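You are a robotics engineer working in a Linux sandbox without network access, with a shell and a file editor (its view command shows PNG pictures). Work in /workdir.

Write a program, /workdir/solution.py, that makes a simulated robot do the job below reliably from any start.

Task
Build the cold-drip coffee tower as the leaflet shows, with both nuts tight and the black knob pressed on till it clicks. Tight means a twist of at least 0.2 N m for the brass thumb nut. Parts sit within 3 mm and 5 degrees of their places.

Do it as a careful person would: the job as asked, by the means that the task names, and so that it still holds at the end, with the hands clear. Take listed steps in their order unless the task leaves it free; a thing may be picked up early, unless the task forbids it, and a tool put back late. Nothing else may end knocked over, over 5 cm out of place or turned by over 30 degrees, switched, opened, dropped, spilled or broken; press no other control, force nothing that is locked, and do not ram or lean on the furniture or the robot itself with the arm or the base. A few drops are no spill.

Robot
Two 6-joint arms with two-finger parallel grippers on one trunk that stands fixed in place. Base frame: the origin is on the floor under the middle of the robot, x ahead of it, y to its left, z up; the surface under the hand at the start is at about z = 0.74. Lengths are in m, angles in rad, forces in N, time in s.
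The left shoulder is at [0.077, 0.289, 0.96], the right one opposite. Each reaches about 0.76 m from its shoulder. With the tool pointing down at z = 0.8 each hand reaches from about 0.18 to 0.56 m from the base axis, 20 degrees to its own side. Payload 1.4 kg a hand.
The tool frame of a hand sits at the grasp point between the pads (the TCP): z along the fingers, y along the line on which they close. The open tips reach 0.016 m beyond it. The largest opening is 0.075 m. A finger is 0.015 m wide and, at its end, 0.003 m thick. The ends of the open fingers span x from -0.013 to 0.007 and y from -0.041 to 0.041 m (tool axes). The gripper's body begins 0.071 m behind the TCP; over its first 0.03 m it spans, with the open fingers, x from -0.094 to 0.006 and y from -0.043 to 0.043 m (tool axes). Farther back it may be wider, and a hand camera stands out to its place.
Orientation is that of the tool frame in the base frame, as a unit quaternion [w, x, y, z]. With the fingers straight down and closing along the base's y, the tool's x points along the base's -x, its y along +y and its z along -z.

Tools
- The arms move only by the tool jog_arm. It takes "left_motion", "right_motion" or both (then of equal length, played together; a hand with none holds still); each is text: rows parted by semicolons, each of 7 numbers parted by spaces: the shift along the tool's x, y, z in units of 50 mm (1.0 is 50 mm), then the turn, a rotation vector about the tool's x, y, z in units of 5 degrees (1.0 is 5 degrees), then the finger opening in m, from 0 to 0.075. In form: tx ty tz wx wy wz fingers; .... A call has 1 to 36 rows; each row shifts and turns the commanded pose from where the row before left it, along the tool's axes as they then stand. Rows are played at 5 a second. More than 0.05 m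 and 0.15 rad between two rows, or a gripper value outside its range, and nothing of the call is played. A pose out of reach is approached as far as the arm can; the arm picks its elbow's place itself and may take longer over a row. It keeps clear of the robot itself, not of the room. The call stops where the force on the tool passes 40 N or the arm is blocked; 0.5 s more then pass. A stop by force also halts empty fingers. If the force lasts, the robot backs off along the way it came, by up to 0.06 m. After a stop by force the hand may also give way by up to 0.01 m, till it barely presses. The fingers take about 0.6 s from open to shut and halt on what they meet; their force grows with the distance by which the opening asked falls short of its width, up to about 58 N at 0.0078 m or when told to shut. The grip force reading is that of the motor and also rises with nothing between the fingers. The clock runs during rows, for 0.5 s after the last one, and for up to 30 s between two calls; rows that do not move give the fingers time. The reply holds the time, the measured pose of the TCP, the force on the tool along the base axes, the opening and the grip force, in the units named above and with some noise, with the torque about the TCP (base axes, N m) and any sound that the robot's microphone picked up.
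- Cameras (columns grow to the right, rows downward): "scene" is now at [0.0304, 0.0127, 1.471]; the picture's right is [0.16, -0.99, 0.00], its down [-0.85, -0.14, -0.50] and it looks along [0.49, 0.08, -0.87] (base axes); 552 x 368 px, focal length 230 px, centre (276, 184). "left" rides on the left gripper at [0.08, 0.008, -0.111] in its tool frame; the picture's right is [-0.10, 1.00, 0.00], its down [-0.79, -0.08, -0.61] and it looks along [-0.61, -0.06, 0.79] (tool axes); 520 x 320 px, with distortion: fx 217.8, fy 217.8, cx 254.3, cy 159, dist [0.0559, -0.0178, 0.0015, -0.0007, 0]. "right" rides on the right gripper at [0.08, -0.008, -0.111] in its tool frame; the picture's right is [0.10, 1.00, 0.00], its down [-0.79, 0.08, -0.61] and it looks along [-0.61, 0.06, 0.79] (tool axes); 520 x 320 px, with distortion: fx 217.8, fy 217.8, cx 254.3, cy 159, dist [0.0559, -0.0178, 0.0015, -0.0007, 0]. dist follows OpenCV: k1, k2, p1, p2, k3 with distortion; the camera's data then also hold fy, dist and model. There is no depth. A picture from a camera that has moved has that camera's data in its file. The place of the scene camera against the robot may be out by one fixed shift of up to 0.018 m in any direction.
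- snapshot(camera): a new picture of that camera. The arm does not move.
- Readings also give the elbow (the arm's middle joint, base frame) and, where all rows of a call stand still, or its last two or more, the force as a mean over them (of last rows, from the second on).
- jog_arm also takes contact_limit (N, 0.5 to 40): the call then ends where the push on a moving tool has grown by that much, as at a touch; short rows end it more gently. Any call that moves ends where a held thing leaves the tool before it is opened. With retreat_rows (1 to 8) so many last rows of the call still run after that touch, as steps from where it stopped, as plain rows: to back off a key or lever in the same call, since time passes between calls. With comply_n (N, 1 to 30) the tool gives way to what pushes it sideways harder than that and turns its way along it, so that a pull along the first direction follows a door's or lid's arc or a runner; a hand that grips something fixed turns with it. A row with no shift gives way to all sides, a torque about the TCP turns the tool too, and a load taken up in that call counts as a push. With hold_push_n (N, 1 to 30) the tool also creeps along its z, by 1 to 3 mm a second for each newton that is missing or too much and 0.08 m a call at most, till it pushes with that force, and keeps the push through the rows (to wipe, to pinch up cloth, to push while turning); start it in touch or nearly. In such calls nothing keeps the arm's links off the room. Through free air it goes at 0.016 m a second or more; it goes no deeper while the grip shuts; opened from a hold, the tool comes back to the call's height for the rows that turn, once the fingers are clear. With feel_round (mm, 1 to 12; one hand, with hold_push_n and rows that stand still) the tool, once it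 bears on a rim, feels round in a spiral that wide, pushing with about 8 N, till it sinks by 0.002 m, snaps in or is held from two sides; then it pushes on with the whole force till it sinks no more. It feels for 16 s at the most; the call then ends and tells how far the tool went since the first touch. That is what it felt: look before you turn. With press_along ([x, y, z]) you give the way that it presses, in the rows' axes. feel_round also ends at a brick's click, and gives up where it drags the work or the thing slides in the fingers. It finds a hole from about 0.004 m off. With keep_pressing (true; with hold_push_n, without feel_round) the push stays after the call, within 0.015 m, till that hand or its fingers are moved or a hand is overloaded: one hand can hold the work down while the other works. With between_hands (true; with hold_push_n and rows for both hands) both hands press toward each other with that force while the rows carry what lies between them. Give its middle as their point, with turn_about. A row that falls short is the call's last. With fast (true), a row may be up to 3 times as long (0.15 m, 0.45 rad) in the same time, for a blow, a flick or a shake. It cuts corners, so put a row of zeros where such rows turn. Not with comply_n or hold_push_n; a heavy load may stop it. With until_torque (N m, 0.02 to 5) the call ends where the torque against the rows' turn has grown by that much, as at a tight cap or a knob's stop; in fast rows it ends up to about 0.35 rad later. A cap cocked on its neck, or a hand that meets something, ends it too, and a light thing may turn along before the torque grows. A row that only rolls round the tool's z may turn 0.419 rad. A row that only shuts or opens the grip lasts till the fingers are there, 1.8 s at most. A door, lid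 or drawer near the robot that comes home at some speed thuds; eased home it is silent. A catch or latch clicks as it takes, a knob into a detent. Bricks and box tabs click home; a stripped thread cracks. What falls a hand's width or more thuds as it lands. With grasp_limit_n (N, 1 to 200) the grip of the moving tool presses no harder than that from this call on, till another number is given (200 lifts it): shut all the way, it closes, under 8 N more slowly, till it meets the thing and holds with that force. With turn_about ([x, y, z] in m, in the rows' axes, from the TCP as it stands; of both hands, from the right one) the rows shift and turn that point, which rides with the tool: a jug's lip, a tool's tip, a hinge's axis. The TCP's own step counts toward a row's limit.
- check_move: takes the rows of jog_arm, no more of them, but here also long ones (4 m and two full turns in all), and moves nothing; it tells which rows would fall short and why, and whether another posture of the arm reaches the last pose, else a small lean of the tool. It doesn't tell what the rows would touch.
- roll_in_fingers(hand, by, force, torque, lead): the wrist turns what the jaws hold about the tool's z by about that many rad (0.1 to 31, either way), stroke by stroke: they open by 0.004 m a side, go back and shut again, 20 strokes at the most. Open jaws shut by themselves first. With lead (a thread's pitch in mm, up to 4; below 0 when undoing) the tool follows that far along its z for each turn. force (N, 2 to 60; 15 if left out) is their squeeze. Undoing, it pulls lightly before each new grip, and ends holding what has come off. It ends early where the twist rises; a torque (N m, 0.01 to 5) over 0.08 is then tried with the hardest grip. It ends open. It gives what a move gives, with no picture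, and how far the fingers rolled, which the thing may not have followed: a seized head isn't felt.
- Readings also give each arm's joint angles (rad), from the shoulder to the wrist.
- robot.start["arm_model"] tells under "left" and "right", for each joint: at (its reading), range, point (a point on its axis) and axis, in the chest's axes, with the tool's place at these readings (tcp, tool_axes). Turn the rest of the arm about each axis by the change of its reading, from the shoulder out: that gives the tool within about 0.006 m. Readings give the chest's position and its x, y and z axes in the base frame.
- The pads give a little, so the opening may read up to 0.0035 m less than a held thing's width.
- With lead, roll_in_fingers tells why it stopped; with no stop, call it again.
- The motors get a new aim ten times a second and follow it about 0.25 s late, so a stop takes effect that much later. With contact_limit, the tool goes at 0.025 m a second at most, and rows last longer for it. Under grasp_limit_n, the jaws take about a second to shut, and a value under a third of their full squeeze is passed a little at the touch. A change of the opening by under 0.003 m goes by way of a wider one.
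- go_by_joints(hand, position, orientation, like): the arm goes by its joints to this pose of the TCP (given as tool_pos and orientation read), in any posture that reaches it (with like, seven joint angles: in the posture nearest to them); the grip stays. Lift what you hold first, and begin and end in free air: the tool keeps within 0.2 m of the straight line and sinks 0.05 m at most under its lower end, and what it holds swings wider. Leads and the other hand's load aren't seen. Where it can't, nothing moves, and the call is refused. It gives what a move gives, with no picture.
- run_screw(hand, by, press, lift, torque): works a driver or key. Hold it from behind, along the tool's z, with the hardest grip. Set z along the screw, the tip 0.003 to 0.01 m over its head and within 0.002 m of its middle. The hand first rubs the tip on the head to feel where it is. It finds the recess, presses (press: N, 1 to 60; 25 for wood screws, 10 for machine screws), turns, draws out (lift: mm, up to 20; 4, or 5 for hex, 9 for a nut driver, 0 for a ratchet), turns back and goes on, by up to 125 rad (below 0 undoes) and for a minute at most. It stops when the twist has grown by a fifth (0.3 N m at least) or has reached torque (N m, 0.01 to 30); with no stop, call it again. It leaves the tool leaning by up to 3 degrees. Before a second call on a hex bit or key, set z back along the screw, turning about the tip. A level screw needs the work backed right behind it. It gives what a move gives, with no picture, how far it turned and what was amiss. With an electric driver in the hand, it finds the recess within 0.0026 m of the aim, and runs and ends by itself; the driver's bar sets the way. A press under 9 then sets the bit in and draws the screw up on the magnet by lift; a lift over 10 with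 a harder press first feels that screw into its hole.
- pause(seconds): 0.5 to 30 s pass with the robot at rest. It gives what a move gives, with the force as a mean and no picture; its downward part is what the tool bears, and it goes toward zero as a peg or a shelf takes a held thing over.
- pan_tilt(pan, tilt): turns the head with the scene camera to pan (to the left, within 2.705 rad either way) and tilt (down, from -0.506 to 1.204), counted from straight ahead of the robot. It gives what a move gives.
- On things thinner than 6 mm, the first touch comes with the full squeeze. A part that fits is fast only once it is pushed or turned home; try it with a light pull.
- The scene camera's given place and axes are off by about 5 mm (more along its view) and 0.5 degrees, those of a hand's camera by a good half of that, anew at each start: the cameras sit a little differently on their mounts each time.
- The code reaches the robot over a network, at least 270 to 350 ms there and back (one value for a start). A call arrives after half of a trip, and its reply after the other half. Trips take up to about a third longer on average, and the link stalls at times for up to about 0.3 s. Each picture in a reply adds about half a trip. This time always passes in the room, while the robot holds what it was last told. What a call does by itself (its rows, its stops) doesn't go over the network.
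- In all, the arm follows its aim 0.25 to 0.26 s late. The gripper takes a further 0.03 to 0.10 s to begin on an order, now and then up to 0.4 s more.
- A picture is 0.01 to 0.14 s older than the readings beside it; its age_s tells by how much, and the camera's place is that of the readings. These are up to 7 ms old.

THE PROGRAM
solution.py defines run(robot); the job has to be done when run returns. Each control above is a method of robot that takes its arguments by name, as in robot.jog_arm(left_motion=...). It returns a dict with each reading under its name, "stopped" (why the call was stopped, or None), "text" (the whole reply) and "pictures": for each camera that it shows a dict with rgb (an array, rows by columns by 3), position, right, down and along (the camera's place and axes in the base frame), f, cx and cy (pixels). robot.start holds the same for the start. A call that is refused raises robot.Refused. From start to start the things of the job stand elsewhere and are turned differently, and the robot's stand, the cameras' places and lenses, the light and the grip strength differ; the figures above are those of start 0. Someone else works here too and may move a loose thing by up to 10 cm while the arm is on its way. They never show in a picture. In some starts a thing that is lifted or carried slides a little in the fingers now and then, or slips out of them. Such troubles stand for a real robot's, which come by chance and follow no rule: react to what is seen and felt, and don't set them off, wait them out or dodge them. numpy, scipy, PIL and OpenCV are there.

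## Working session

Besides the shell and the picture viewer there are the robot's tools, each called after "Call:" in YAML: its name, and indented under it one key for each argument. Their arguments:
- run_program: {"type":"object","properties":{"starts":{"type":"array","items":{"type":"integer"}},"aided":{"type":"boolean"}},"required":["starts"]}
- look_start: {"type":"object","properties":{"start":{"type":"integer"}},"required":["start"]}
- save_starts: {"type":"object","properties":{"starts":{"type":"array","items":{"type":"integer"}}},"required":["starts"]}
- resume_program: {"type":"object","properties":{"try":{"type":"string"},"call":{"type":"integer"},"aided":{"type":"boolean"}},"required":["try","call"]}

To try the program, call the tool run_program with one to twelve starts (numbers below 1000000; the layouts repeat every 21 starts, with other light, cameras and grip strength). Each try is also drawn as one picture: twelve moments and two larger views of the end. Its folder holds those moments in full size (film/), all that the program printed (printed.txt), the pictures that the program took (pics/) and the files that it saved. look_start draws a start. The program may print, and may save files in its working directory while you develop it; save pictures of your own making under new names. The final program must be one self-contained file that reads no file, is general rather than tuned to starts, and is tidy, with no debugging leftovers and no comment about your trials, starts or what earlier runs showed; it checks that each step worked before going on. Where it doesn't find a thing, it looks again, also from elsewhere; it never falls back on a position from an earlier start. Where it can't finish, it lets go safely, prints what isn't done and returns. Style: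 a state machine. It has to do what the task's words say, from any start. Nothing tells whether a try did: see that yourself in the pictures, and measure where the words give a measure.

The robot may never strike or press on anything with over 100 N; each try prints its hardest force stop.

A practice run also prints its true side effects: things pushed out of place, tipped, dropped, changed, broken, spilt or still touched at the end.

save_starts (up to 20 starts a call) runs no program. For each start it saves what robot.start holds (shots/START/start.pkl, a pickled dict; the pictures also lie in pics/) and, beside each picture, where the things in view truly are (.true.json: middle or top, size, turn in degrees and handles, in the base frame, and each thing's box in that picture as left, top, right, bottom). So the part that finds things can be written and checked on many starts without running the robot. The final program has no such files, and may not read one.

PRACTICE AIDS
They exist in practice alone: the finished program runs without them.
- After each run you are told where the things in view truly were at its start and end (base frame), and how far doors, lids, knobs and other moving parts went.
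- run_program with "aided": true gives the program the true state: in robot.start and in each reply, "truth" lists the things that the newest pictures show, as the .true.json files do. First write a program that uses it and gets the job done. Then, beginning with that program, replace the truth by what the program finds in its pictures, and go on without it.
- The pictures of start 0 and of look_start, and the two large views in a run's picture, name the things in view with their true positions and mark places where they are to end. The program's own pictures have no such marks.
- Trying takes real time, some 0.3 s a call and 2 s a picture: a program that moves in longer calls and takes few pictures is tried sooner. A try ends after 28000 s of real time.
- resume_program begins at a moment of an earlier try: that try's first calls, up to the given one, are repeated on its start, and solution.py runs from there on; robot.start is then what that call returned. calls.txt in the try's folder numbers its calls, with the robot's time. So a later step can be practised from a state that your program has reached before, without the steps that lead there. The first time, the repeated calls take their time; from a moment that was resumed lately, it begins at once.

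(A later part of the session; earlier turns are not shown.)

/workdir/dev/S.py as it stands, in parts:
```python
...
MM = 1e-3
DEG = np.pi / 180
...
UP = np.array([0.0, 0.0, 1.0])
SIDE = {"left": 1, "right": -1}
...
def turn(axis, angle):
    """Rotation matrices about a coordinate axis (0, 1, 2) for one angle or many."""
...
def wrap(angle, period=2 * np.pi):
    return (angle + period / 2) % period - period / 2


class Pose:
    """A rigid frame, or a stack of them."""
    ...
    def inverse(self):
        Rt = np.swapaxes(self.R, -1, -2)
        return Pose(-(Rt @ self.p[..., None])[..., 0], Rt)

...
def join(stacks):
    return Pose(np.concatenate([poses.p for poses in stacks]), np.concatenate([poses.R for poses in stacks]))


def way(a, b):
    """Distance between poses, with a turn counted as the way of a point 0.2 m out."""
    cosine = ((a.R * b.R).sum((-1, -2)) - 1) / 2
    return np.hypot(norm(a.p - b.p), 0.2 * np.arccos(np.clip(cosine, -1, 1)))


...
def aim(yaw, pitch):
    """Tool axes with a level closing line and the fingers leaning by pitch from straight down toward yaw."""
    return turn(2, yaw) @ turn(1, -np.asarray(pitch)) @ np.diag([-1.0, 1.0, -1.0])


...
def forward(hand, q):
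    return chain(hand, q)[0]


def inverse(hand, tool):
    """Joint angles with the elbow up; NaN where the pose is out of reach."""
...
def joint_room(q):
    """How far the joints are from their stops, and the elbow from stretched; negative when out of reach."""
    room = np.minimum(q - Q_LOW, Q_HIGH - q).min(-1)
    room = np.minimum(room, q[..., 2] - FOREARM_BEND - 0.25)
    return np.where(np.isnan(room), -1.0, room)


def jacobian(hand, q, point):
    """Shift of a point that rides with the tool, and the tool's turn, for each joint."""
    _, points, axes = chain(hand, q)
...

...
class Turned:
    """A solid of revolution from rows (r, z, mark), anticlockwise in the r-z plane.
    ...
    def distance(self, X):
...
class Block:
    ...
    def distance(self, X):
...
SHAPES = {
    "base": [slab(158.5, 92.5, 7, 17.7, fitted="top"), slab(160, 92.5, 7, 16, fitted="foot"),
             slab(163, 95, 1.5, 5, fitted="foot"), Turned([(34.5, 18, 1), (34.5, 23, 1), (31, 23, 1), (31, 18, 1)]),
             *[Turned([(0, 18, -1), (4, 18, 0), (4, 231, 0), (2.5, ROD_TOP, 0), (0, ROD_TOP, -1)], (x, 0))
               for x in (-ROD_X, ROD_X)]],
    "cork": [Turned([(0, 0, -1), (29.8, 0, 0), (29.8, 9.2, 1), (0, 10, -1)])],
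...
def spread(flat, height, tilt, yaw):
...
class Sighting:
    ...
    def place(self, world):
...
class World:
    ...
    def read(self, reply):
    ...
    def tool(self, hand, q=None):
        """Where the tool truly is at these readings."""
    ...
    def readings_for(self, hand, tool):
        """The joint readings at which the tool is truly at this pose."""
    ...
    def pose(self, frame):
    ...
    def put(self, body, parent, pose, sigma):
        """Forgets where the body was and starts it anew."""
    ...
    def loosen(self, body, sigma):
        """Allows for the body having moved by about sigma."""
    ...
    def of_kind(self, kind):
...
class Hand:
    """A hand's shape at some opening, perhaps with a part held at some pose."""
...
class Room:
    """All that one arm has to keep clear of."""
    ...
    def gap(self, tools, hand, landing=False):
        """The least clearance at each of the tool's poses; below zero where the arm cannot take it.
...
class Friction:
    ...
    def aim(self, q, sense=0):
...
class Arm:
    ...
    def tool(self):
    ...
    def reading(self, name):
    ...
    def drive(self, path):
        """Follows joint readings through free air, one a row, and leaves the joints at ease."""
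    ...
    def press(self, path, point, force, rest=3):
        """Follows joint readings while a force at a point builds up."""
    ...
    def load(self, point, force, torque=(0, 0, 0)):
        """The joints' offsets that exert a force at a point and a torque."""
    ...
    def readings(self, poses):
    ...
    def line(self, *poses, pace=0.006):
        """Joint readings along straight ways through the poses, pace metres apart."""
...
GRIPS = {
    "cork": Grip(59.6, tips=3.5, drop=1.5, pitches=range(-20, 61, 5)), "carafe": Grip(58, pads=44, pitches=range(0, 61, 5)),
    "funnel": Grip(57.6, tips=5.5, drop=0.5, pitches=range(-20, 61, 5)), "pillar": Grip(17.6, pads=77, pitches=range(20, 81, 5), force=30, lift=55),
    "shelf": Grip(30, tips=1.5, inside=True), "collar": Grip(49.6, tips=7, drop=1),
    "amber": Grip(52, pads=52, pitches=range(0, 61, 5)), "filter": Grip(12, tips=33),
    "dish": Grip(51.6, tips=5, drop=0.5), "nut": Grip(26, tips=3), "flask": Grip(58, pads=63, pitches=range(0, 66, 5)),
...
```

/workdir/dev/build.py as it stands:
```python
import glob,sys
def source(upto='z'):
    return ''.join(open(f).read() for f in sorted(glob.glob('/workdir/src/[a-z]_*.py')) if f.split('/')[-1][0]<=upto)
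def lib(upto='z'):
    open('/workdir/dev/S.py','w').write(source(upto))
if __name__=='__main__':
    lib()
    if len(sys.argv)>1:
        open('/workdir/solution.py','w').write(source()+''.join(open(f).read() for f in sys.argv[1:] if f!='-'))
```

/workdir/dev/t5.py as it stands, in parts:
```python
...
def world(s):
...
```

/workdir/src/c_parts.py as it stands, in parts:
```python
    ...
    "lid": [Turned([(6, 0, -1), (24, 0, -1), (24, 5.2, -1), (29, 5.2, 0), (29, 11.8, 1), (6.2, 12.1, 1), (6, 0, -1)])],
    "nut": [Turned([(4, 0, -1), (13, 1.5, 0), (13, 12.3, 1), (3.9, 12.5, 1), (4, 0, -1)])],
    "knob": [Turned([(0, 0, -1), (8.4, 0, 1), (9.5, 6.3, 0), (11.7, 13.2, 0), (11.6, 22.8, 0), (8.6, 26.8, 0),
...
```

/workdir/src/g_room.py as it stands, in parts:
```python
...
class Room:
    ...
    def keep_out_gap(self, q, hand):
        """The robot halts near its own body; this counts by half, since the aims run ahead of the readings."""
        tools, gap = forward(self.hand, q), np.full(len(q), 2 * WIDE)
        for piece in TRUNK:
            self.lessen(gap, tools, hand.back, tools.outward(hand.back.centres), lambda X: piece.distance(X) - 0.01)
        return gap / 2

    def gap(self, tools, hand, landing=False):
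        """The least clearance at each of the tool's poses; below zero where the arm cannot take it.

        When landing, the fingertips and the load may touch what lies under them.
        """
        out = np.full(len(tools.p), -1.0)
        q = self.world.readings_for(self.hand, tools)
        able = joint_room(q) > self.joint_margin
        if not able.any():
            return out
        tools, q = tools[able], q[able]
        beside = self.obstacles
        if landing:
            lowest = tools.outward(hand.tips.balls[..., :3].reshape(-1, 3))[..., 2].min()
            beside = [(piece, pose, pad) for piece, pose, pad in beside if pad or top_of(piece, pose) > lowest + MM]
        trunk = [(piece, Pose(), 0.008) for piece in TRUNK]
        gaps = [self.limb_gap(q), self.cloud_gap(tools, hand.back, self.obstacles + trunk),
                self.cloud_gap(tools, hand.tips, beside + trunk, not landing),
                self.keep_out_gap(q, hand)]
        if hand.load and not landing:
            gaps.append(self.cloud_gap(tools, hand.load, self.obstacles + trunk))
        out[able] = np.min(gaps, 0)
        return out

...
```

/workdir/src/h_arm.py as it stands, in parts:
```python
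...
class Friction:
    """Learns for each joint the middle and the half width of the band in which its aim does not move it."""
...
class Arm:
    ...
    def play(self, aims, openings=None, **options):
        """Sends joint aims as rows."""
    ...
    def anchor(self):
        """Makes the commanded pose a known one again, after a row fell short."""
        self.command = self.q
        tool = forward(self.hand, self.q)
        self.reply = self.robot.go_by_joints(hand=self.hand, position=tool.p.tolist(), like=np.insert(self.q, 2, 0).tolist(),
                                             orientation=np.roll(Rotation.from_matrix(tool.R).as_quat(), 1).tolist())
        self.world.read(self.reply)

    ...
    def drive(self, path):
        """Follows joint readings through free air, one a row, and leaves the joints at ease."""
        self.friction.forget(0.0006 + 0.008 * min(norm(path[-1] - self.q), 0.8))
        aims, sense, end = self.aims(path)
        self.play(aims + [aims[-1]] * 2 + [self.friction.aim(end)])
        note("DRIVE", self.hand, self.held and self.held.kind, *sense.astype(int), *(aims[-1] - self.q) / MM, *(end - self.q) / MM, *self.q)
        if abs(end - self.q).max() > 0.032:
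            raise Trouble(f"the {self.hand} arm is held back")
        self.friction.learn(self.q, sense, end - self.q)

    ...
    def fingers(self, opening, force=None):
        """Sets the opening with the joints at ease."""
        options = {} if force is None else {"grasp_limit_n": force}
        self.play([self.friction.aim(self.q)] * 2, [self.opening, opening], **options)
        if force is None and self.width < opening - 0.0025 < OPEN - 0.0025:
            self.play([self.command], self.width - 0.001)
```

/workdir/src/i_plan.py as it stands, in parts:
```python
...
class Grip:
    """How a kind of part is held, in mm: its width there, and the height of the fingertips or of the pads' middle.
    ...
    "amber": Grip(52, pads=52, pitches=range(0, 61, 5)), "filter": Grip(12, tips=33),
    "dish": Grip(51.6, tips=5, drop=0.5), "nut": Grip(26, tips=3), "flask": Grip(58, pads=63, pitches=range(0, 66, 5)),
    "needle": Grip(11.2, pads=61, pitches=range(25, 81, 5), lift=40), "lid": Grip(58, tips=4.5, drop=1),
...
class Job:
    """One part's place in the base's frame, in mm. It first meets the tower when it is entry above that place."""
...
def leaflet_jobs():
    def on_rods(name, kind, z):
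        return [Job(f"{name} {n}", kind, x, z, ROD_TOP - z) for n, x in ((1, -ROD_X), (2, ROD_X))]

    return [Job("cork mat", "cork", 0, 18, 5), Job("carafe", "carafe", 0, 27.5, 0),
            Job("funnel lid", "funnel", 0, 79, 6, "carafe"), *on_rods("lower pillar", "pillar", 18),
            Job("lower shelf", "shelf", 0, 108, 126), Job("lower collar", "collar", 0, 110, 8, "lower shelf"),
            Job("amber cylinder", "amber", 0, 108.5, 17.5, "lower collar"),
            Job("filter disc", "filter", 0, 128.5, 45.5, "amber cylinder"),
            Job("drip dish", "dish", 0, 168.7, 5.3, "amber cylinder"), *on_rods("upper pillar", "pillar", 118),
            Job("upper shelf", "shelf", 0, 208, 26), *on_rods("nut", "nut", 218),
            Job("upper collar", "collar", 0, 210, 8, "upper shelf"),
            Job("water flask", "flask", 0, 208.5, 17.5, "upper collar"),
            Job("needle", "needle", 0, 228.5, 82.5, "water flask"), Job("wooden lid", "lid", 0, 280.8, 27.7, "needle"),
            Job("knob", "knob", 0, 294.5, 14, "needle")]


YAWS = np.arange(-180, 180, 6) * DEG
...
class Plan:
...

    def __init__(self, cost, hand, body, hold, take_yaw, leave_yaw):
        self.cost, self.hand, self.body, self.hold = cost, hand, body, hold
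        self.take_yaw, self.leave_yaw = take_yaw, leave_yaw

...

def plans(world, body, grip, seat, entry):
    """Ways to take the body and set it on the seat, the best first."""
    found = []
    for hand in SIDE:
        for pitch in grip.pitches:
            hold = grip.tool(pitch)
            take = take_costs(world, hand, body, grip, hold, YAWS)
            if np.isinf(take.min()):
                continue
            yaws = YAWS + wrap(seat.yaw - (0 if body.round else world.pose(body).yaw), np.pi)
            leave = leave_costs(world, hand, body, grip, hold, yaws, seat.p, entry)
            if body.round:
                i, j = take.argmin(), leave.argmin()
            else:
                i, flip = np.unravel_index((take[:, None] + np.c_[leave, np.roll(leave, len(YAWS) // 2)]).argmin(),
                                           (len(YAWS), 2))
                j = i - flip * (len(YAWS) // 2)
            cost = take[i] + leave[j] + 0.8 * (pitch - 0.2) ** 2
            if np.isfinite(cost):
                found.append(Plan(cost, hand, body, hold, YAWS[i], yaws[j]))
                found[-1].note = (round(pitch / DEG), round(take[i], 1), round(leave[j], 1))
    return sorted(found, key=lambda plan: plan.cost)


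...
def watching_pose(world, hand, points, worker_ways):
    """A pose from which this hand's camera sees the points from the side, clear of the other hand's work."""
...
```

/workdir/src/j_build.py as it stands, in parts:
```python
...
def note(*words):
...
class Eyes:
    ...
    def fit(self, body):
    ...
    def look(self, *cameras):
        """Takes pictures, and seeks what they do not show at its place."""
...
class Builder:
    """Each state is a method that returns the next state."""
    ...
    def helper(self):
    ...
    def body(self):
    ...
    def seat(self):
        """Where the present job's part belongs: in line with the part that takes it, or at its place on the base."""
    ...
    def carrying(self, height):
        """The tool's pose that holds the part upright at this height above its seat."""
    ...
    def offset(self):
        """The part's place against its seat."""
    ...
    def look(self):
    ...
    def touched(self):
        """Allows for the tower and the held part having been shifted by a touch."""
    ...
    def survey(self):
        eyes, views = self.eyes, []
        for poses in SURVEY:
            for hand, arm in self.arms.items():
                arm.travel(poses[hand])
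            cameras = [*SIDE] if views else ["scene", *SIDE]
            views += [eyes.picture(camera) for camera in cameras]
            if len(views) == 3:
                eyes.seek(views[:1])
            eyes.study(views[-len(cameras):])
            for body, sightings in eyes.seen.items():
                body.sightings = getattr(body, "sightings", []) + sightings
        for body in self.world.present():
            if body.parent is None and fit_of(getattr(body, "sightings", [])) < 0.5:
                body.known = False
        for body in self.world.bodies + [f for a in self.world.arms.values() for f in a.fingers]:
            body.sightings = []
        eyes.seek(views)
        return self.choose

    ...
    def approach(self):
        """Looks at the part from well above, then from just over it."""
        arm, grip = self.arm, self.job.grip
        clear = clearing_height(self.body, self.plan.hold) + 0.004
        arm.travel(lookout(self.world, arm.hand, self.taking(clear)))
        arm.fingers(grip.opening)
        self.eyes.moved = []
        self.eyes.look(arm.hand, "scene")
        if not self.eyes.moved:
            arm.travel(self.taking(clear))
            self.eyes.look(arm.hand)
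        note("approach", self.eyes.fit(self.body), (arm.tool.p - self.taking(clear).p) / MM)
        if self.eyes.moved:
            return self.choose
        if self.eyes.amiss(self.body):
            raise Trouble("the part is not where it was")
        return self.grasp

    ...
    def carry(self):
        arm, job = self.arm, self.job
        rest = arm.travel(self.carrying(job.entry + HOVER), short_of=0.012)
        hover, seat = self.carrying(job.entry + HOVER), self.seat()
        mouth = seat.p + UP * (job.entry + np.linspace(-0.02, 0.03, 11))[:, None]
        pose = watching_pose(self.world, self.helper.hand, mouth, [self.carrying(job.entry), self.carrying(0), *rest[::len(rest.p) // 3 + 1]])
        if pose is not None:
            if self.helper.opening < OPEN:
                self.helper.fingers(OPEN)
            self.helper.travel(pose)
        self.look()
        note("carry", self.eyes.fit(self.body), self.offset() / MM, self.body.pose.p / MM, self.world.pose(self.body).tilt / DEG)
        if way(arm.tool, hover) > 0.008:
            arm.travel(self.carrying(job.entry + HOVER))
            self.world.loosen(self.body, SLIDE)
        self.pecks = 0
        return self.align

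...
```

```bash
cd /workdir; python3 - <<'E'
import json,glob,collections
D=collections.defaultdict(list)
for f in glob.glob('shots/*/pics/*.true.json')+glob.glob('runs/*/pics/*.true.json'):
    for t in json.load(open(f))['things']: D[t['name']].append(t)
for k,v in D.items(): print(k,len(v),v[0]['size'],v[0].get('foot_top_z'),[x for x in v[0] if x not in('name','centre','size','yaw','tilt','foot_top_z','box')])
E
cat runs/021_start21/printed.txt | head; ls runs/021_start21; ls runs/021_start21/pics | wc -l; cat dev/data.py dev/viz.py | head -70
```

```text
tower base 60 [0.164, 0.096, 0.234] [0.74, 0.974] []
cork mat 60 [0.06, 0.06, 0.01] [0.74, 0.75] []
glass carafe 60 [0.058, 0.058, 0.058] [0.74, 0.798] []
white funnel lid 60 [0.058, 0.058, 0.015] [0.74, 0.755] []
wooden pillar 240 [0.018, 0.018, 0.09] [0.748, 0.838] []
tower shelf 120 [0.152, 0.058, 0.01] [0.74, 0.75] []
black collar 120 [0.05, 0.05, 0.016] [0.74, 0.756] []
amber grounds cylinder 60 [0.052, 0.052, 0.066] [0.74, 0.806] []
ceramic filter disc 60 [0.043, 0.043, 0.043] [0.74, 0.783] []
steel drip dish 60 [0.052, 0.052, 0.014] [0.74, 0.754] []
blue water flask 60 [0.058, 0.058, 0.078] [0.74, 0.818] []
<run_path>.Trouble: the left arm is held back
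calls.txt
drive.txt
film
film.png
log.txt
pics
printed.txt
rec.pkl
see
solution.py
state
236
import pickle,glob
def survey(s): return pickle.load(open(glob.glob(f'/workdir/runs/00[78]_start{s+21}/rec.pkl')[0],'rb'))
def run(n,s='*'): return pickle.load(open(glob.glob(f'/workdir/runs/{n:03d}_start{s}/rec.pkl')[0],'rb'))
NAMES={'tower base':'base','cork mat':'cork','glass carafe':'carafe','white funnel lid':'funnel','wooden pillar':'pillar','tower shelf':'shelf','black collar':'collar','amber grounds cylinder':'amber','ceramic filter disc':'filter','steel drip dish':'dish','blue water flask':'flask'}
def truth(s): return [(NAMES[t['name']],t['centre'][0],t['centre'][1],t['yaw']) for t in survey(s)[0][2]['truth']]
from S import *
import data,time,pickle
np.set_printoptions(precision=2,suppress=True,linewidth=200)
def draw(w,v,res=None,k=2,gam=.75,occ=False):
    im=cv2.resize(v.rgb[:,:,::-1],None,fx=k,fy=k,interpolation=cv2.INTER_CUBIC);im=(255*(im/255.)**gam).astype(np.uint8)
    if res is None: res={s.body:s for s in w.sightings(v)}
    if occ:
        for o,pc,pose in v.occluders:
            if isinstance(pc,Limb):
                for X in pose.outward(np.array([pc.a,pc.a+pc.run])):
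                    z=v.pose.inward(X)[2]
                    if z>.03: cv2.circle(im,tuple(int(x*k) for x in v.project(X)),int(k*v.focal*pc.radius/z),(0,255,0),1)
            elif o is None or (isinstance(o,Body) and o.slot is None):
                X=pose.outward(pc.skin(.01));X=X[v.shows(X)]
                for p in v.project(X): cv2.circle(im,(int((p[0]+.5)*k),int((p[1]+.5)*k)),0,(0,255,255),-1)
    for b,s in res.items():
        for p in v.project(w.pose(b).outward(s.X)): cv2.circle(im,(int((p[0]+.5)*k),int((p[1]+.5)*k)),1 if k>3 else 0,(0,0,255) if s.fit>=.4 or s.fit==0 else (255,0,255),-1)
    return im if v.camera=='scene' else im[::-1,::-1].copy()
def zoom(v,pieces,pose,size=390,pad=8,dots=True):
    X,t,n=v.outline(pieces,pose,2.5);P=pose.outward(X+3e-4*n);keep=v.shows(P);keep[keep]=~v.hidden(P[keep]);uv=v.project(pose.outward(X[keep]))
    if not len(uv): return np.zeros((size,size,3),np.uint8)
    c=(uv.min(0)+uv.max(0))/2;h=np.ptp(uv,axis=0).max()/2+pad;s=size/2/h*(1 if v.camera=='scene' else -1)
    M=np.array([[s,0,size/2-s*c[0]],[0,s,size/2-s*c[1]]])
    im=cv2.warpAffine(v.rgb[:,:,::-1],M,(size,size),flags=cv2.INTER_CUBIC);im=(255*(im/255.)**.7).astype(np.uint8)
    if dots:
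      for p in uv@M[:,:2].T+M[:,2]: cv2.circle(im,(int(round(p[0])),int(round(p[1]))),1,(0,0,255),-1)
    return im
def sheet(ims,cols,out='/workdir/tmp/a.png'):
    h=max(i.shape[0] for i in ims);w=max(i.shape[1] for i in ims)
    ims=[cv2.copyMakeBorder(i,0,h-i.shape[0],0,w-i.shape[1],0) for i in ims]
    while len(ims)%cols: ims.append(ims[0]*0)
    cv2.imwrite(out,np.vstack([np.hstack(ims[i:i+cols]) for i in range(0,len(ims),cols)]))
def topview(v,z,x0,x1,y0,y1,res,frame=Pose()):
    gx,gy=np.meshgrid(np.arange(x1,x0,-res),np.arange(y1,y0,-res),indexing='ij')
    X=frame.outward(np.stack([gx,gy,0*gx+z],-1).reshape(-1,3));uv=v.project(X).reshape(*gx.shape,2).astype(np.float32)
    return cv2.remap(v.rgb[:,:,::-1].copy(),uv,None,cv2.INTER_CUBIC)
def truth_world(rec,s):
    w=World(rec[0][2]);T=data.truth(s)
    P=np.array([t[1:3] for t in T if t[0]=='pillar']);yaw=[t[3] for t in T if t[0]=='pillar'][0]*DEG
    rack=w.add('rack');w.put(rack,None,standing(*P.mean(0),yaw),spread(3e-4,1e-4,1e-3,.01))
    for x,y in PEGS: w.put(w.add('pillar'),rack,Pose((x*MM,y*MM,RACK_TOP*MM)),spread(3e-4,1e-4,3e-3,1e-3))
    w.put(w.add('needle'),rack,Pose(np.r_[SOCKET,SOCKET_TOP]*MM),spread(3e-4,1e-4,5e-3,1e-3))
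    for k,x,y,yaw in T:
        if k!='pillar': w.put(w.add(k),None,standing(x,y,yaw*DEG),spread(3e-4,1e-4,1e-3,.01))
    return w
def replay(w,rec,each):
    for i,(n,kw,r) in enumerate(rec[1:]):
        if 'left_tool_pos' in r: w.read(r)
        if n=='snapshot':
            each(w.view(kw['camera'],r['pictures'][kw['camera']]))
```

```bash
cd /workdir; head -c 1200 runs/021_start23/calls.txt; echo; tail -4 runs/021_start23/calls.txt | cut -c1-600; python3 - <<'E'
import pickle
r=pickle.load(open('runs/021_start23/rec.pkl','rb'))
for n,kw,rep in r[-2:]:
    print(n,str(kw)[:400]);print(rep['text'])
E
```

```text
1 3.3 s jog_arm
2 7.3 s jog_arm
3 7.6 s snapshot
4 8.1 s snapshot
5 8.6 s snapshot
6 15.3 s jog_arm
7 19.0 s jog_arm
8 19.4 s snapshot
9 20.0 s snapshot
10 24.2 s jog_arm
11 27.3 s jog_arm
12 27.6 s snapshot
13 28.1 s snapshot
14 36.2 s jog_arm
15 41.1 s jog_arm
16 42.4 s jog_arm
17 42.8 s snapshot
18 43.3 s snapshot
19 47.5 s jog_arm
20 48.6 s go_by_joints

17 42.8 s snapshot
18 43.3 s snapshot
19 47.5 s jog_arm
20 48.6 s go_by_joints
jog_arm {'right_motion': '-0.382838 0.052660 0.363033 -0.068226 -0.175425 0.120057 0.075000;-0.145758 0.038410 0.194102 -0.032973 0.039163 -0.036480 0.075000;-0.111201 0.026451 0.144638 -0.020431 0.023682 -0.023286 0.075000;-0.089658 0.019987 0.115067 -0.014263 0.016267 -0.016961 0.075000;-0.074132 0.016085 0.094117 -0.010925 0.011317 -0.009882 0.075000;-0.070621 0.014801 0.088865 -0.009389 0.009064 -0.00
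time: 47.5
left_tool_pos: [0.2706, 0.3077, 1.0865]
left_orientation: [0.145, 0.048, 0.988, -0.013]
left_wrist_force: [0.0, -0.1, 0.0]
left_torque: [-0.01, 0.01, 0.0]
left_opening: 0.0749
left_grasp_force: 0.0
left_joint angles: [-0.051, -0.234, 0.0, 1.581, 1.506, 1.517, -0.14]
left_elbow: [0.016, 0.2953, 1.2122]
right_tool_pos: [0.2642, 0.1083, 0.8056]
right_orientation: [0.041, 0.802, -0.587, 0.108]
right_wrist_force: [-1.2, -3.2, 0.2]
right_torque: [0.02, -0.01, 0.03]
right_opening: 0.075
right_grasp_force: 0.1
right_joint angles: [1.23, 1.236, 0.0, 0.637, 1.41, 1.754, -0.635]
right_elbow: [0.149, -0.0441, 1.0505]
right hand out of reach, approached as far as the arm can: row 12 (row 12: the arm would meet the robot's body; short by 0.006 m and 0.0 rad)
right joints allow a turn about the tool's z of: [2.793, 0.0]
chest position: [0.0001, -0.0001, 0.96]
chest axes: [[1.0, 0.0, 0.0], [0.0, 1.0, 0.0], [0.0, 0.0, 1.0]]
head pan, tilt: [0.454, 1.089]
go_by_joints {'hand': 'right', 'position': [0.26420407683564984, 0.10831122304963431, 0.8055977681608055], 'like': [1.2299376955188068, 1.2360857360164612, 0.0, 0.6372460774593047, 1.4102846948929635, 1.7540016027174286, -0.6349683230411298], 'orientation': [0.04080628556969968, 0.8015688669338161, -0.5866598480913502, 0.10794638140241788]}
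time: 48.6
left_tool_pos: [0.2706, 0.3077, 1.0865]
left_orientation: [0.145, 0.048, 0.988, -0.013]
left_wrist_force: [0.4, -0.1, -0.4]
left_torque: [-0.02, 0.01, -0.03]
left_opening: 0.0749
left_grasp_force: 0.0
left_joint angles: [-0.051, -0.234, 0.0, 1.581, 1.506, 1.517, -0.14]
left_elbow: [0.016, 0.2953, 1.2122]
right_tool_pos: [0.2652, 0.1084, 0.8069]
right_orientation: [0.04, 0.802, -0.587, 0.109]
right_wrist_force: [0.2, -0.6, 0.2]
right_torque: [0.02, -0.02, 0.01]
right_opening: 0.075
right_grasp_force: 0.0
right_joint angles: [1.229, 1.236, 0.0, 0.632, 1.414, 1.756, -0.635]
right_elbow: [0.149, -0.0441, 1.0505]
chest position: [0.0001, -0.0001, 0.96]
chest axes: [[1.0, 0.0, 0.0], [0.0, 1.0, 0.0], [0.0, 0.0, 1.0]]
head pan, tilt: [0.454, 1.089]
```

```bash
cd /workdir; python3 - <<'E'
import re
def sub(f,a,b,n=1):
    s=open(f).read(); assert s.count(a)>=1,(f,a); open(f,'w').write(s.replace(a,b) if n==0 else s.replace(a,b,n))
f='src/i_plan.py'
s=open(f).read()
a=s.index('    return [Job("cork mat"');b=s.index('YAWS =')
s=s[:a]+'''    return [Job("cork mat", "cork", 0, 18, 5), Job("carafe", "carafe", 0, 28, 0),
            Job("funnel lid", "funnel", 0, 79.5, 6, "carafe"), *on_rods("lower pillar", "pillar", 18),
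            Job("lower shelf", "shelf", 0, 108, 126), Job("lower collar", "collar", 0, 110, 8, "lower shelf"),
            Job("amber cylinder", "amber", 0, 110, 16, "lower collar"),
            Job("filter disc", "filter", 0, 130, 45.5, "amber cylinder"),
            Job("drip dish", "dish", 0, 170, 5.5, "amber cylinder"), *on_rods("upper pillar", "pillar", 118),
            Job("upper shelf", "shelf", 0, 208, 26), *on_rods("nut", "nut", 218),
            Job("upper collar", "collar", 0, 210, 8, "upper shelf"),
            Job("water flask", "flask", 0, 210, 16, "upper collar"),
            Job("needle", "needle", 0, 230, 82.5, "water flask"), Job("wooden lid", "lid", 0, 282, 28, "needle"),
            Job("knob", "knob", 0, 296, 14, "needle")]


'''+s[b:]
open(f,'w').write(s)
sub(f,"cost = take[i] + leave[j] + 0.8","cost = take[i] + 0.4 * leave[j] + 0.8")
sub(f,"(take[:, None] + np.c_[leave,","(take[:, None] + 0.4 * np.c_[leave,")
sub('src/g_room.py',"> lowest + MM]","> lowest + 3 * MM]")
sub('src/g_room.py',"piece.distance(X) - 0.01)","piece.distance(X) - 0.012)")
f='src/h_arm.py'
sub(f,'''        if abs(end - self.q).max() > 0.032:
''','''        if way(forward(self.hand, end), forward(self.hand, self.q)) > 0.018:
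''')
sub(f,'''        if force is None and self.width <''','''        for _ in range(2):
            if force is None and abs(self.width - opening) > 0.0006:
                self.play([self.command] * 2)
        if force is None and self.width <''')
sub(f,'"""Makes the commanded pose a known one again, after a row fell short."""','"""Sets the commanded pose outright, since rows only add to it."""')
f='src/j_build.py'
sub(f,'''        eyes, views = self.eyes, []
''','''        eyes, views = self.eyes, []
        for arm in self.arms.values():
            arm.anchor()
''')
sub(f,'''        arm.fingers(grip.opening)
        self.eyes.moved = []''','''        arm.anchor()
        arm.fingers(grip.opening)
        self.eyes.moved = []''')
E
cd dev; cat > x.py <<'E'
RESUME=('021_start21',384,'choose')
def PREPARE(b):
    for a in b.arms.values(): a.anchor(); a.friction=Friction(a.hand)
    for j in b.jobs:
        if j.body: j.body.pose=Pose([*j.body.pose.p[:2],j.place[2]],turn(2,j.body.pose.yaw))
UNTIL=lambda b,s: s=='enter' and b.job.kind=='nut'
E
python3 build.py harness.py x.py; (python3 t5.py 2 3 5 6 10 > ../tmp/o1.txt &)
```

```text
(no output)
```

Call:
resume_program:
  try: "021_start21"
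  call: 384
  aided: true

```text
start 21: the program ran to its end; ended at 1053 s after 65 calls; force stops 0; side effects: ct nut0 is still touched; picture: runs/022_start21/film.png
truly, at the start (base frame, m): tower base middle [0.447, 0.053, 0.857], turned -84.0 degrees; cork mat middle [0.326, 0.053, 0.745], turned 98.0 degrees; glass carafe middle [0.385, -0.086, 0.769], turned 160.0 degrees; white funnel lid middle [0.274, -0.028, 0.747], turned -94.0 degrees; wooden pillar middle [0.533, -0.079, 0.793], turned -89.0 degrees; wooden pillar middle [0.534, -0.127, 0.793], turned -89.0 degrees; wooden pillar middle [0.581, -0.078, 0.793], turned -89.0 degrees; wooden pillar middle [0.582, -0.126, 0.793], turned -89.0 degrees; tower shelf middle [0.558, 0.059, 0.745], turned -94.0 degrees; black collar middle [0.259, 0.155, 0.748], turned -44.0 degrees; tower shelf middle [0.553, 0.251, 0.745], turned -89.0 degrees; black collar middle [0.276, 0.255, 0.748], turned -110.0 degrees; amber grounds cylinder middle [0.366, 0.228, 0.773], turned 26.0 degrees; ceramic filter disc middle [0.292, 0.341, 0.761], turned 8.0 degrees; steel drip dish middle [0.458, 0.315, 0.747], turned 67.0 degrees; blue water flask middle [0.553, 0.391, 0.779], turned 3.0 degrees
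truly, at the end (base frame, m): tower base middle [0.447, 0.054, 0.857], turned -85.0 degrees; cork mat middle [0.447, 0.054, 0.763], turned 151.0 degrees; glass carafe middle [0.444, 0.054, 0.797], turned -142.0 degrees; white funnel lid middle [0.444, 0.053, 0.826], turned -39.0 degrees; wooden pillar middle [0.453, -0.005, 0.803], turned -54.0 degrees; wooden pillar middle [0.441, 0.114, 0.803], turned -87.0 degrees; wooden pillar middle [0.452, -0.005, 0.903], turned -53.0 degrees; wooden pillar middle [0.441, 0.114, 0.903], turned -21.0 degrees; tower shelf middle [0.446, 0.054, 0.953], turned -84.0 degrees; black collar middle [0.446, 0.054, 0.858], turned 26.0 degrees; tower shelf middle [0.446, 0.055, 0.853], turned -84.0 degrees; black collar middle [0.276, 0.255, 0.748], turned -110.0 degrees; amber grounds cylinder middle [0.445, 0.054, 0.883], turned -35.0 degrees; ceramic filter disc middle [0.445, 0.054, 0.891], turned -77.0 degrees; steel drip dish middle [0.444, 0.055, 0.917], turned 25.0 degrees; brass valve needle middle [0.557, -0.163, 0.808], turned -88.0 degrees
```

```bash
cd /workdir; python3 dev/lg.py 022; cat tmp/o1.txt; cd dev; python3 show.py 022 440-460
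```

```text
== 022_start21

386 909 PLAN upper shelf left 35 0.40 0.20 -78.00 -68.39; MOVED carafe [-1. 2.3 1.5] 0.89; approach 0.77 [-1.2 0.1 -0.2]
394 935 PLAN upper shelf left 35 0.40 0.20 -78.00 -68.40; approach 0.75 [-1.4 0.6 1.]; grasp miss [0.3 -0.5 1.8] x5; width 28.20 0.0 [0.5 0.1 0.2]; amiss filter 0.36; carry 0.71 [-1.8 2.3 38.9] [5.5 -0.2 18.7] 0.64; amiss filter 0.34; align 0.64 [-0.3 0.5 29.5] 0.40 [0. 8.3 0. -1.7 -1.3 3.1]  x6; enter [0.3 0.4 -2.5] [-0.3 -0.3 0.2]; press [0.8 0.1 -12.5] [3.2 -1.9 0.2]; lower [1. -0.7 4.5] [3.2 -1.1 0.5]; lower2 [1.1 -1.2 -0.2] [0.6 1. 4.8]; release 27.40 12.00 12.40; CHECK upper shelf 0.66 [-1. 0.5 -0.3] 1.03 [0.3 0.2 0.2]
430 1006 PLAN nut 1 right 25 0.10 0.70 18.00 35.15; approach 0.70 [3.8 1.6 2.2]; grasp miss [0.1 -0.7 0.1] x1; width 23.60 15.8 [0.2 0.2 0.1]; amiss filter 0.34; carry 0.54 [1.8 -1.1 30.9] [5.6 0.1 20.1] 0.10; MOVED filter [-0.3 -4.3 -0.8] 0.51; align 0.46 [-0. 0.3 19.] 0.11 [0. 6.3 0. 1.1 1.4 0.]  x1; END real 188 cpu 15
2 50s cork:l-20 0.3+13.6 cara:l60 0.7+2.3 funn:r-20 0.3+3.2 pill:r60 0.2+1.7 pill:l60 0.2+1.7 shel:l20 0.2+0.5 coll:l-5 0.7+2.0 ambe:l15 0.1+0.5 filt:l40 1.1+1.9 dish:l-10 4.6+2.0 pill:r30 0.3+1.7 pill:l50 0.4+1.6 shel:r30 0.2+0.2 nut:r20 0.1+0.7 nut:NONE coll:NONE flas:r65 0.3+0.1 need:r45 0.3+0.9 lid:l30 0.3+0.2 knob:l30 0.1+0.2
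3 57s cork:l15 0.2+13.0 cara:l60 0.6+2.2 funn:l15 0.1+6.7 pill:l60 0.2+1.6 pill:l60 0.2+1.6 shel:l25 0.2+0.6 coll:l15 0.2+1.6 ambe:NONE filt:l20 0.1+0.9 dish:l45 0.5+0.3 pill:r35 0.3+1.7 pill:l50 0.5+1.6 shel:r40 0.3+0.3 nut:l25 0.2+0.7 nut:l15 0.5+0.7 coll:r35 0.3+0.2 flas:l25 0.2+0.2 need:l45 0.4+0.8 lid:l30 0.1+0.3 knob:l30 0.3+0.2
5 42s cork:r50 0.7+13.0 cara:l60 0.6+2.8 funn:l50 0.5+6.7 pill:r60 0.3+1.6 pill:r60 0.3+1.6 shel:l20 1.0+0.6 coll:l10 0.3+1.7 ambe:l20 0.5+0.5 filt:l20 0.1+0.9 dish:l40 0.7+0.3 pill:r35 0.3+1.7 pill:l55 0.5+1.7 shel:r35 0.2+0.2 nut:r25 0.1+0.7 nut:l10 0.4+1.1 coll:NONE flas:l25 0.1+0.2 need:r55 0.3+1.1 lid:l30 0.1+0.2 knob:r45 0.2+0.2
6 38s cork:l10 0.2+13.0 cara:l60 0.6+2.2 funn:l15 0.1+6.7 pill:l60 0.2+1.6 pill:l60 0.2+1.6 shel:l30 0.4+0.6 coll:l15 0.2+1.6 ambe:l25 0.4+0.9 filt:l20 0.1+0.9 dish:NONE pill:l45 0.3+1.6 pill:l50 0.5+1.6 shel:l30 1.1+0.5 nut:l25 0.2+0.7 nut:l30 0.2+0.7 coll:l45 1.5+0.2 flas:l30 0.1+0.2 need:l50 0.4+1.0 lid:l30 0.1+0.3 knob:l35 0.1+0.2
10 47s cork:r-20 0.5+4.1 cara:r60 0.6+2.5 funn:l15 0.1+6.7 pill:r60 0.3+1.6 pill:l60 0.2+1.7 shel:r35 0.5+0.9 coll:l15 0.2+1.6 ambe:l15 0.1+0.5 filt:l20 0.1+0.9 dish:NONE pill:l45 0.2+1.6 pill:l55 0.6+1.6 shel:l25 0.2+0.6 nut:r25 0.1+0.7 nut:l25 0.2+0.7 coll:r35 0.2+0.2 flas:l55 1.4+0.1 need:r50 0.3+1.2 lid:l30 0.1+0.2 knob:l35 0.2+0.2
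```

View /workdir/tmp/a.png

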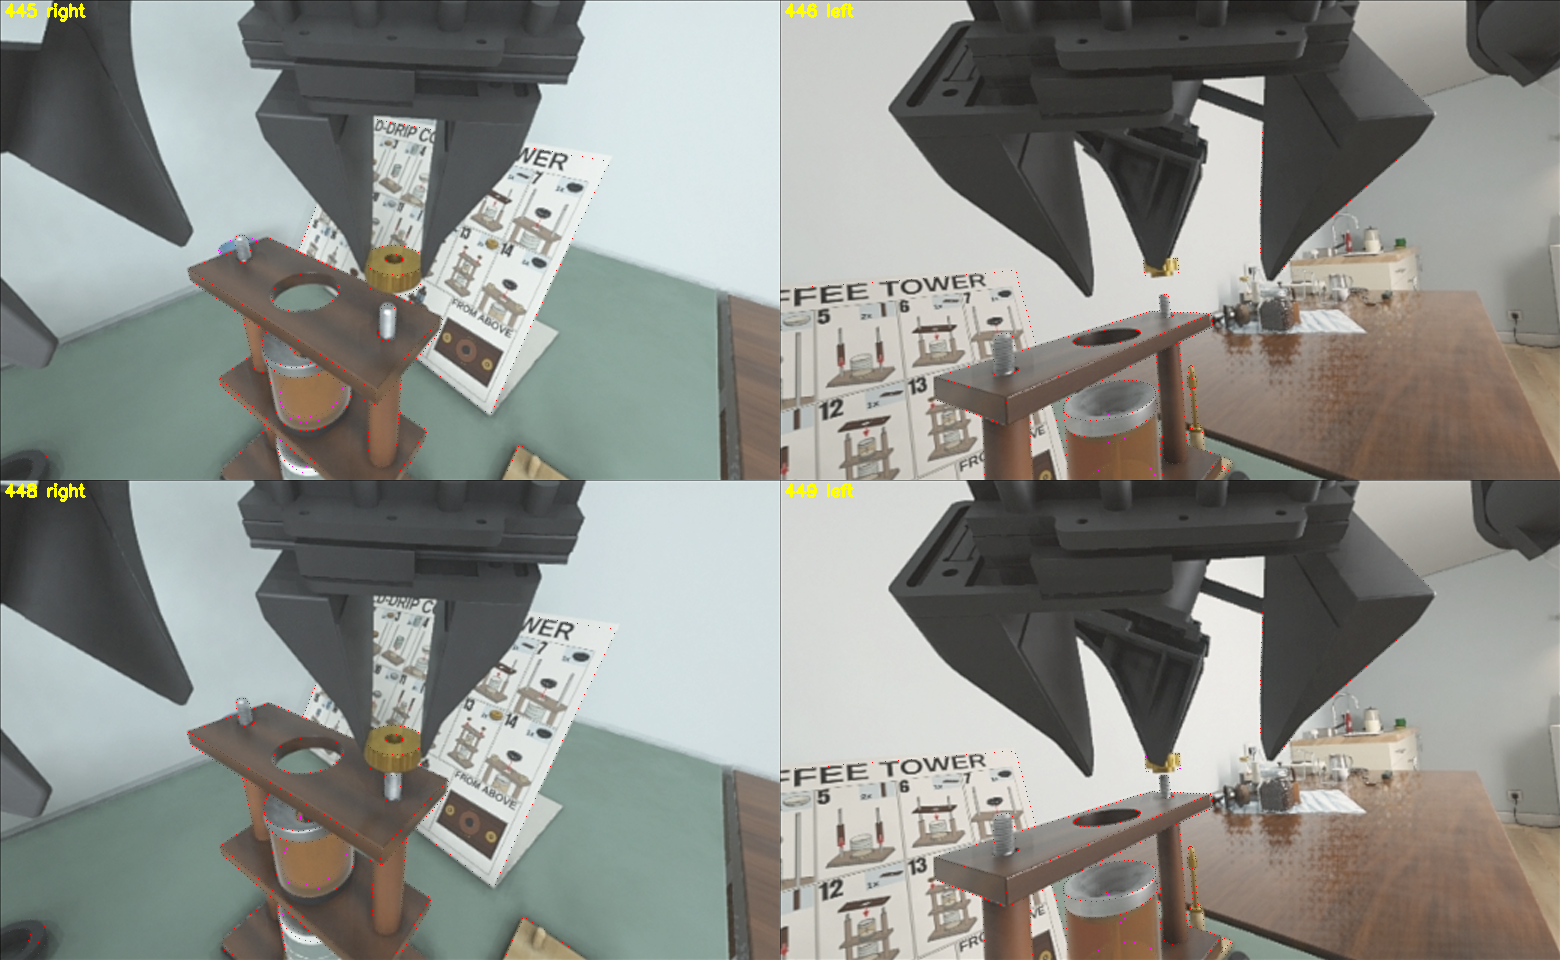

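```bash
cd /workdir; python3 - <<'E'
import cv2,pickle,numpy as np,glob
def crop(n,cam,x,y,h,size=450):
    c,png,_=pickle.load(open(f'runs/022_start21/see/{n:04d}_{cam}.pkl','rb'));im=cv2.imdecode(png,1)[::-1,::-1,::-1]
    x,y=int(x/1.5),int(y/1.5)
    return cv2.resize(im[y-h:y+h,x-h:x+h],(size,size),interpolation=cv2.INTER_CUBIC)
cv2.imwrite('tmp/a.png',np.hstack([crop(449,'left',222,352,24),crop(449,'left',382,292,24),crop(445,'right',392,290,36)]))
E
```

```text
(no output)
```

View /workdir/tmp/a.png

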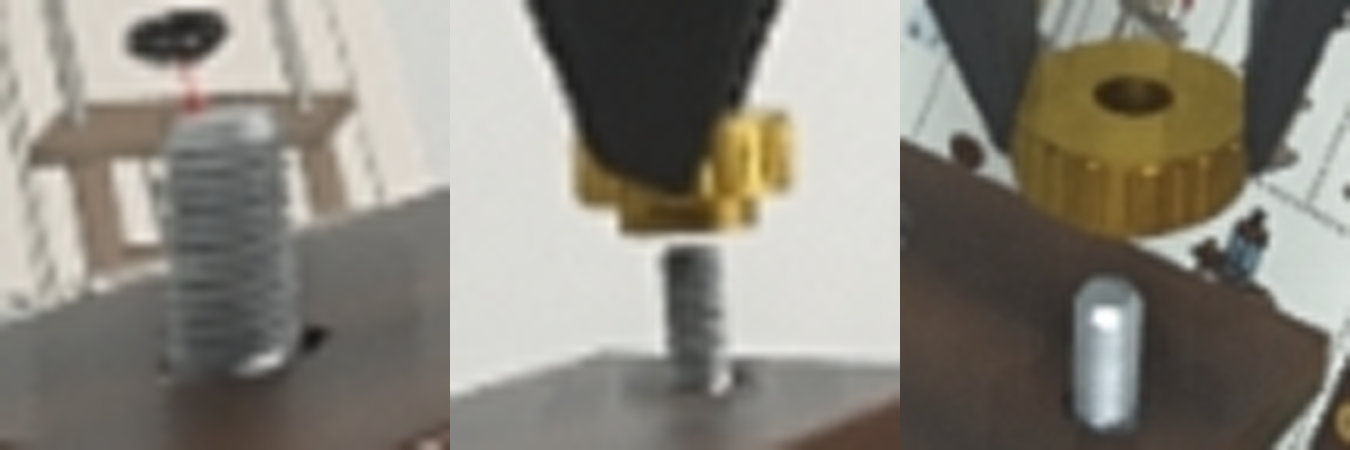

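```bash
cd /workdir; python3 - <<'E'
f='src/c_parts.py';s=open(f).read()
s=s.replace('''    "nut": [Turned([(4, 0, -1), (13, 1.5, 0), (13, 12.3, 1), (3.9, 12.5, 1), (4, 0, -1)])],''','''    "nut": [Turned([(4, 0, -1), (8.2, 0, 1), (8.2, 3.3, -1), (12.8, 3.3, 1), (12.9, 12.3, 1), (3.9, 12.5, 1), (4, 0, -1)])],''')
open(f,'w').write(s)
E
cd dev; python3 build.py harness.py x.py; cat > t10.py <<'E'
from t5 import *
for s in (0,2,5,9,13,17):
    w=world(s);base=w.of_kind('base')[0]
    for x in (-60,60):
        p=(w.pose(base)@Pose(np.array([x,0,230])*MM)).p;out=[]
        for hand in SIDE:
            o=[]
            for pitch in range(15,61,5):
                Y=np.arange(-180,180,2)*DEG
                q=w.readings_for(hand,Pose(p,turn(2,Y))@GRIPS['nut'].tool(pitch*DEG))
                ok=(joint_room(q)>.12)&(abs(q[:,4]-np.pi/2)<1.25)
                o.append('%3d'%(2*ok.sum()))
            out.append(hand[0]+' '.join(o))
        print(s,p[:2],' | '.join(out))
E
python3 t10.py
```

```text
0 [ 0.46 -0.01] l  0   0  68 102 118 126 132 136 138 142 | r  0  34 100 118 128 134 138 142 144 144
0 [0.44 0.11] l 98 126 138 142 146 148 150 150 150 146 | r  0   0   0   0  36  76  96 108 116 122
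2 [0.38 0.01] l 74 112 128 136 140 144 144 146 146 146 | r 98 128 138 144 148 150 150 150 150 150
2 [0.39 0.13] l136 146 150 152 152 152 152 150 148 146 | r  0   0   0   0  72  96 108 116 124 128
5 [0.43 0.03] l  0  92 116 128 136 140 142 144 144 144 | r  0   0  82 110 124 132 138 140 142 144
5 [0.43 0.15] l122 138 144 148 150 152 152 150 148 148 | r  0   0   0   0   0  40  72  92 104 112
9 [0.43 0.04] l 72 114 130 138 142 146 148 148 148 148 | r  0   0  88 112 124 132 136 140 142 144
9 [0.43 0.16] l152 156 158 160 158 158 156 154 152 150 | r  0   0   0   0   0  46  76  92 104 114
13 [0.49 0.09] l  0  60 100 116 128 132 136 140 142 144 | r  0   0   0   0  34  74  94 106 116 122
13 [0.49 0.21] l 68 110 128 136 140 144 144 146 146 146 | r  0   0   0   0   0   0   0   0  46  70
17 [0.44 0.15] l106 128 138 144 146 148 148 148 148 148 | r  0   0   0   0   0  42  74  92 104 114
17 [0.45 0.27] l124 140 146 148 152 152 152 150 148 148 | r  0   0   0   0   0   0   0   0   0  30
```

```bash
cd /workdir; python3 - <<'E'
def sub(f,a,b,n=1):
    s=open(f).read(); assert s.count(a)>=1,(f,a); open(f,'w').write(s.replace(a,b) if n==0 else s.replace(a,b,n))
f='src/i_plan.py'
sub(f,'''def plans(world, body, grip, seat, entry):''','''def free_sweep(world, hand, hold, seat):
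    """How far the tool can swing both ways about the vertical from each heading."""
    tools = Pose(seat, turn(2, YAWS)) @ hold
    q = world.readings_for(hand, tools)
    free = (joint_room(q) > 0.15) & (abs(q[:, 4] - np.pi / 2) < 1.15)
    free &= Room(world, hand, alone=True).gap(tools, Hand(world, hand, 0.044), landing=True) > 0.006
    apart = abs(wrap(YAWS[:, None] - YAWS[~free]))
    return np.maximum(apart.min(1) - (YAWS[1] - YAWS[0]), 0)


def plans(world, body, grip, seat, entry):''')
sub(f,'''            if body.round:
                i, j =''','''            sweep = free_sweep(world, hand, hold, seat.p + entry * UP) if body.kind == "nut" else 0 * YAWS
            if body.kind == "nut":
                leave = np.where(sweep > 0.5, leave + 8 / np.maximum(sweep, 0.5), np.inf)
            if body.round:
                i, j =''')
sub(f,"YAWS[i], yaws[j]))","YAWS[i], yaws[j], sweep[j]))")
sub(f,"take_yaw, leave_yaw):","take_yaw, leave_yaw, sweep):")
sub(f,"self.take_yaw, self.leave_yaw = take_yaw, leave_yaw","self.take_yaw, self.leave_yaw, self.sweep = take_yaw, leave_yaw, sweep")
sub(f,'"nut": Grip(26, tips=3)','"nut": Grip(26, tips=3.5, pitches=range(15, 51, 5))')
f='src/j_build.py'
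sub(f,'''        pose = watching_pose(self.world, self.helper.hand, mouth, [self.carrying(job.entry), self.carrying(0), *rest[::len(rest.p) // 3 + 1]])
''','''        ways = [self.carrying(job.entry), self.carrying(0), *rest[::len(rest.p) // 3 + 1]]
        if self.plan.sweep:
            ways += list(self.plan.tool(seat.p, self.plan.leave_yaw + self.plan.sweep * np.linspace(-1, 1, 6)))
        pose = watching_pose(self.world, self.helper.hand, mouth, ways)
''')
E
cd dev; cat > x.py <<'E'
RESUME=('021_start21',384,'choose')
def PREPARE(b):
    for a in b.arms.values(): a.anchor(); a.friction=Friction(a.hand)
    for j in b.jobs:
        if j.body: j.body.pose=Pose([*j.body.pose.p[:2],j.place[2]],turn(2,j.body.pose.yaw))
    for body in b.world.bodies: body.pieces=SHAPES[body.kind]
    old=b.enter
    def enter(): return exp(b) if b.job.kind=='nut' else old()
    Builder.enter0=Builder.enter; old=b.enter0
    Builder.enter=lambda s: exp(s) if s.job.kind=='nut' else s.enter0()
    Builder.enter.__name__='enter'
def exp(b):
    arm,job,w,plan=b.arm,b.job,b.world,b.plan
    note('sweep',plan.sweep/DEG)
    dip = jacobian(arm.hand, arm.q, b.point)[2, 1]
    step = (job.entry - 0.004 - b.offset()[2]) / dip * np.eye(6)[1]
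    arm.press(arm.q + np.outer(np.arange(1, 6) / 5, step), b.point, [0, 0, 0], rest=1)
    note('enter',b.offset()/MM,arm.reading('wrist_force'))
    arm.press(arm.line(b.carrying(job.entry-.008), pace=0.003), b.point, -2 * UP)
    note('press',b.offset()/MM,arm.reading('wrist_force'))
    b.touched();b.look();note('look',b.eyes.fit(b.body),b.offset()/MM)
    hold=b.body.pose.inverse();hold=Pose(hold.p,hold.R)
    def arc(a,c,h,h2=None):
        n=int(abs(c-a)/.135)+3;t=np.linspace(0,1,n+1)[1:];t=.75*t+.25*(1-np.cos(np.pi*t))/2
        return arm.readings(plan.tool(b.seat().p+UP*(h+t*((h if h2 is None else h2)-h))[:,None],plan.leave_yaw+a+(c-a)*t))
    def here(): return (arm.tool@plan.hold.inverse()).p-b.seat().p
    h=here()[2];S=plan.sweep
    arm.press(arc(0,S,h),b.point,-2*UP,rest=1);note('back',here()/MM,arm.reading('wrist_force'),arm.reading('torque')*10)
    h=here()[2]
    arm.press(arc(S,-S,h),b.point,-2*UP,rest=1);note('fwd',here()/MM,arm.reading('wrist_force'),arm.reading('torque')*10)
    b.touched();b.look();note('look',b.eyes.fit(b.body),b.offset()/MM)
    h=b.offset()[2]
    arm.fingers(.042)
    w.put(b.body,b.base,Pose(job.place+h*UP),spread(3e-4,.002,.02,1e-3))
    for k in range(45):
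        arm.drive(arc(-S,S,h))
        m=here()
        if k<3 or k%3==0:
            b.touched();w.loosen(b.body,spread(2e-4,1e-3,.01,0));b.look();h=b.offset()[2]
            note('LOOK',k,b.eyes.fit(b.body),b.offset()/MM,w.pose(b.body).tilt/DEG,w.pose(b.base).p/MM,w.pose(b.base).yaw/DEG,here()/MM)
            if h<.0012 or k>8 and h>.0125: break
        arm.play([arm.friction.aim(arm.q)],0.0,grasp_limit_n=8)
        path=arc(S,-S,h,h-.0004)
        arm.press(path,b.point,[0,0,0],rest=1);h-=.0004
        note('stroke',k,m/MM,here()/MM,(path[-1]-arm.q)/MM,arm.width/MM,arm.reading('wrist_force'),arm.reading('torque')*10)
        arm.play([arm.friction.aim(arm.q)],.042)
E
python3 build.py harness.py x.py
```

```text
(no output)
```

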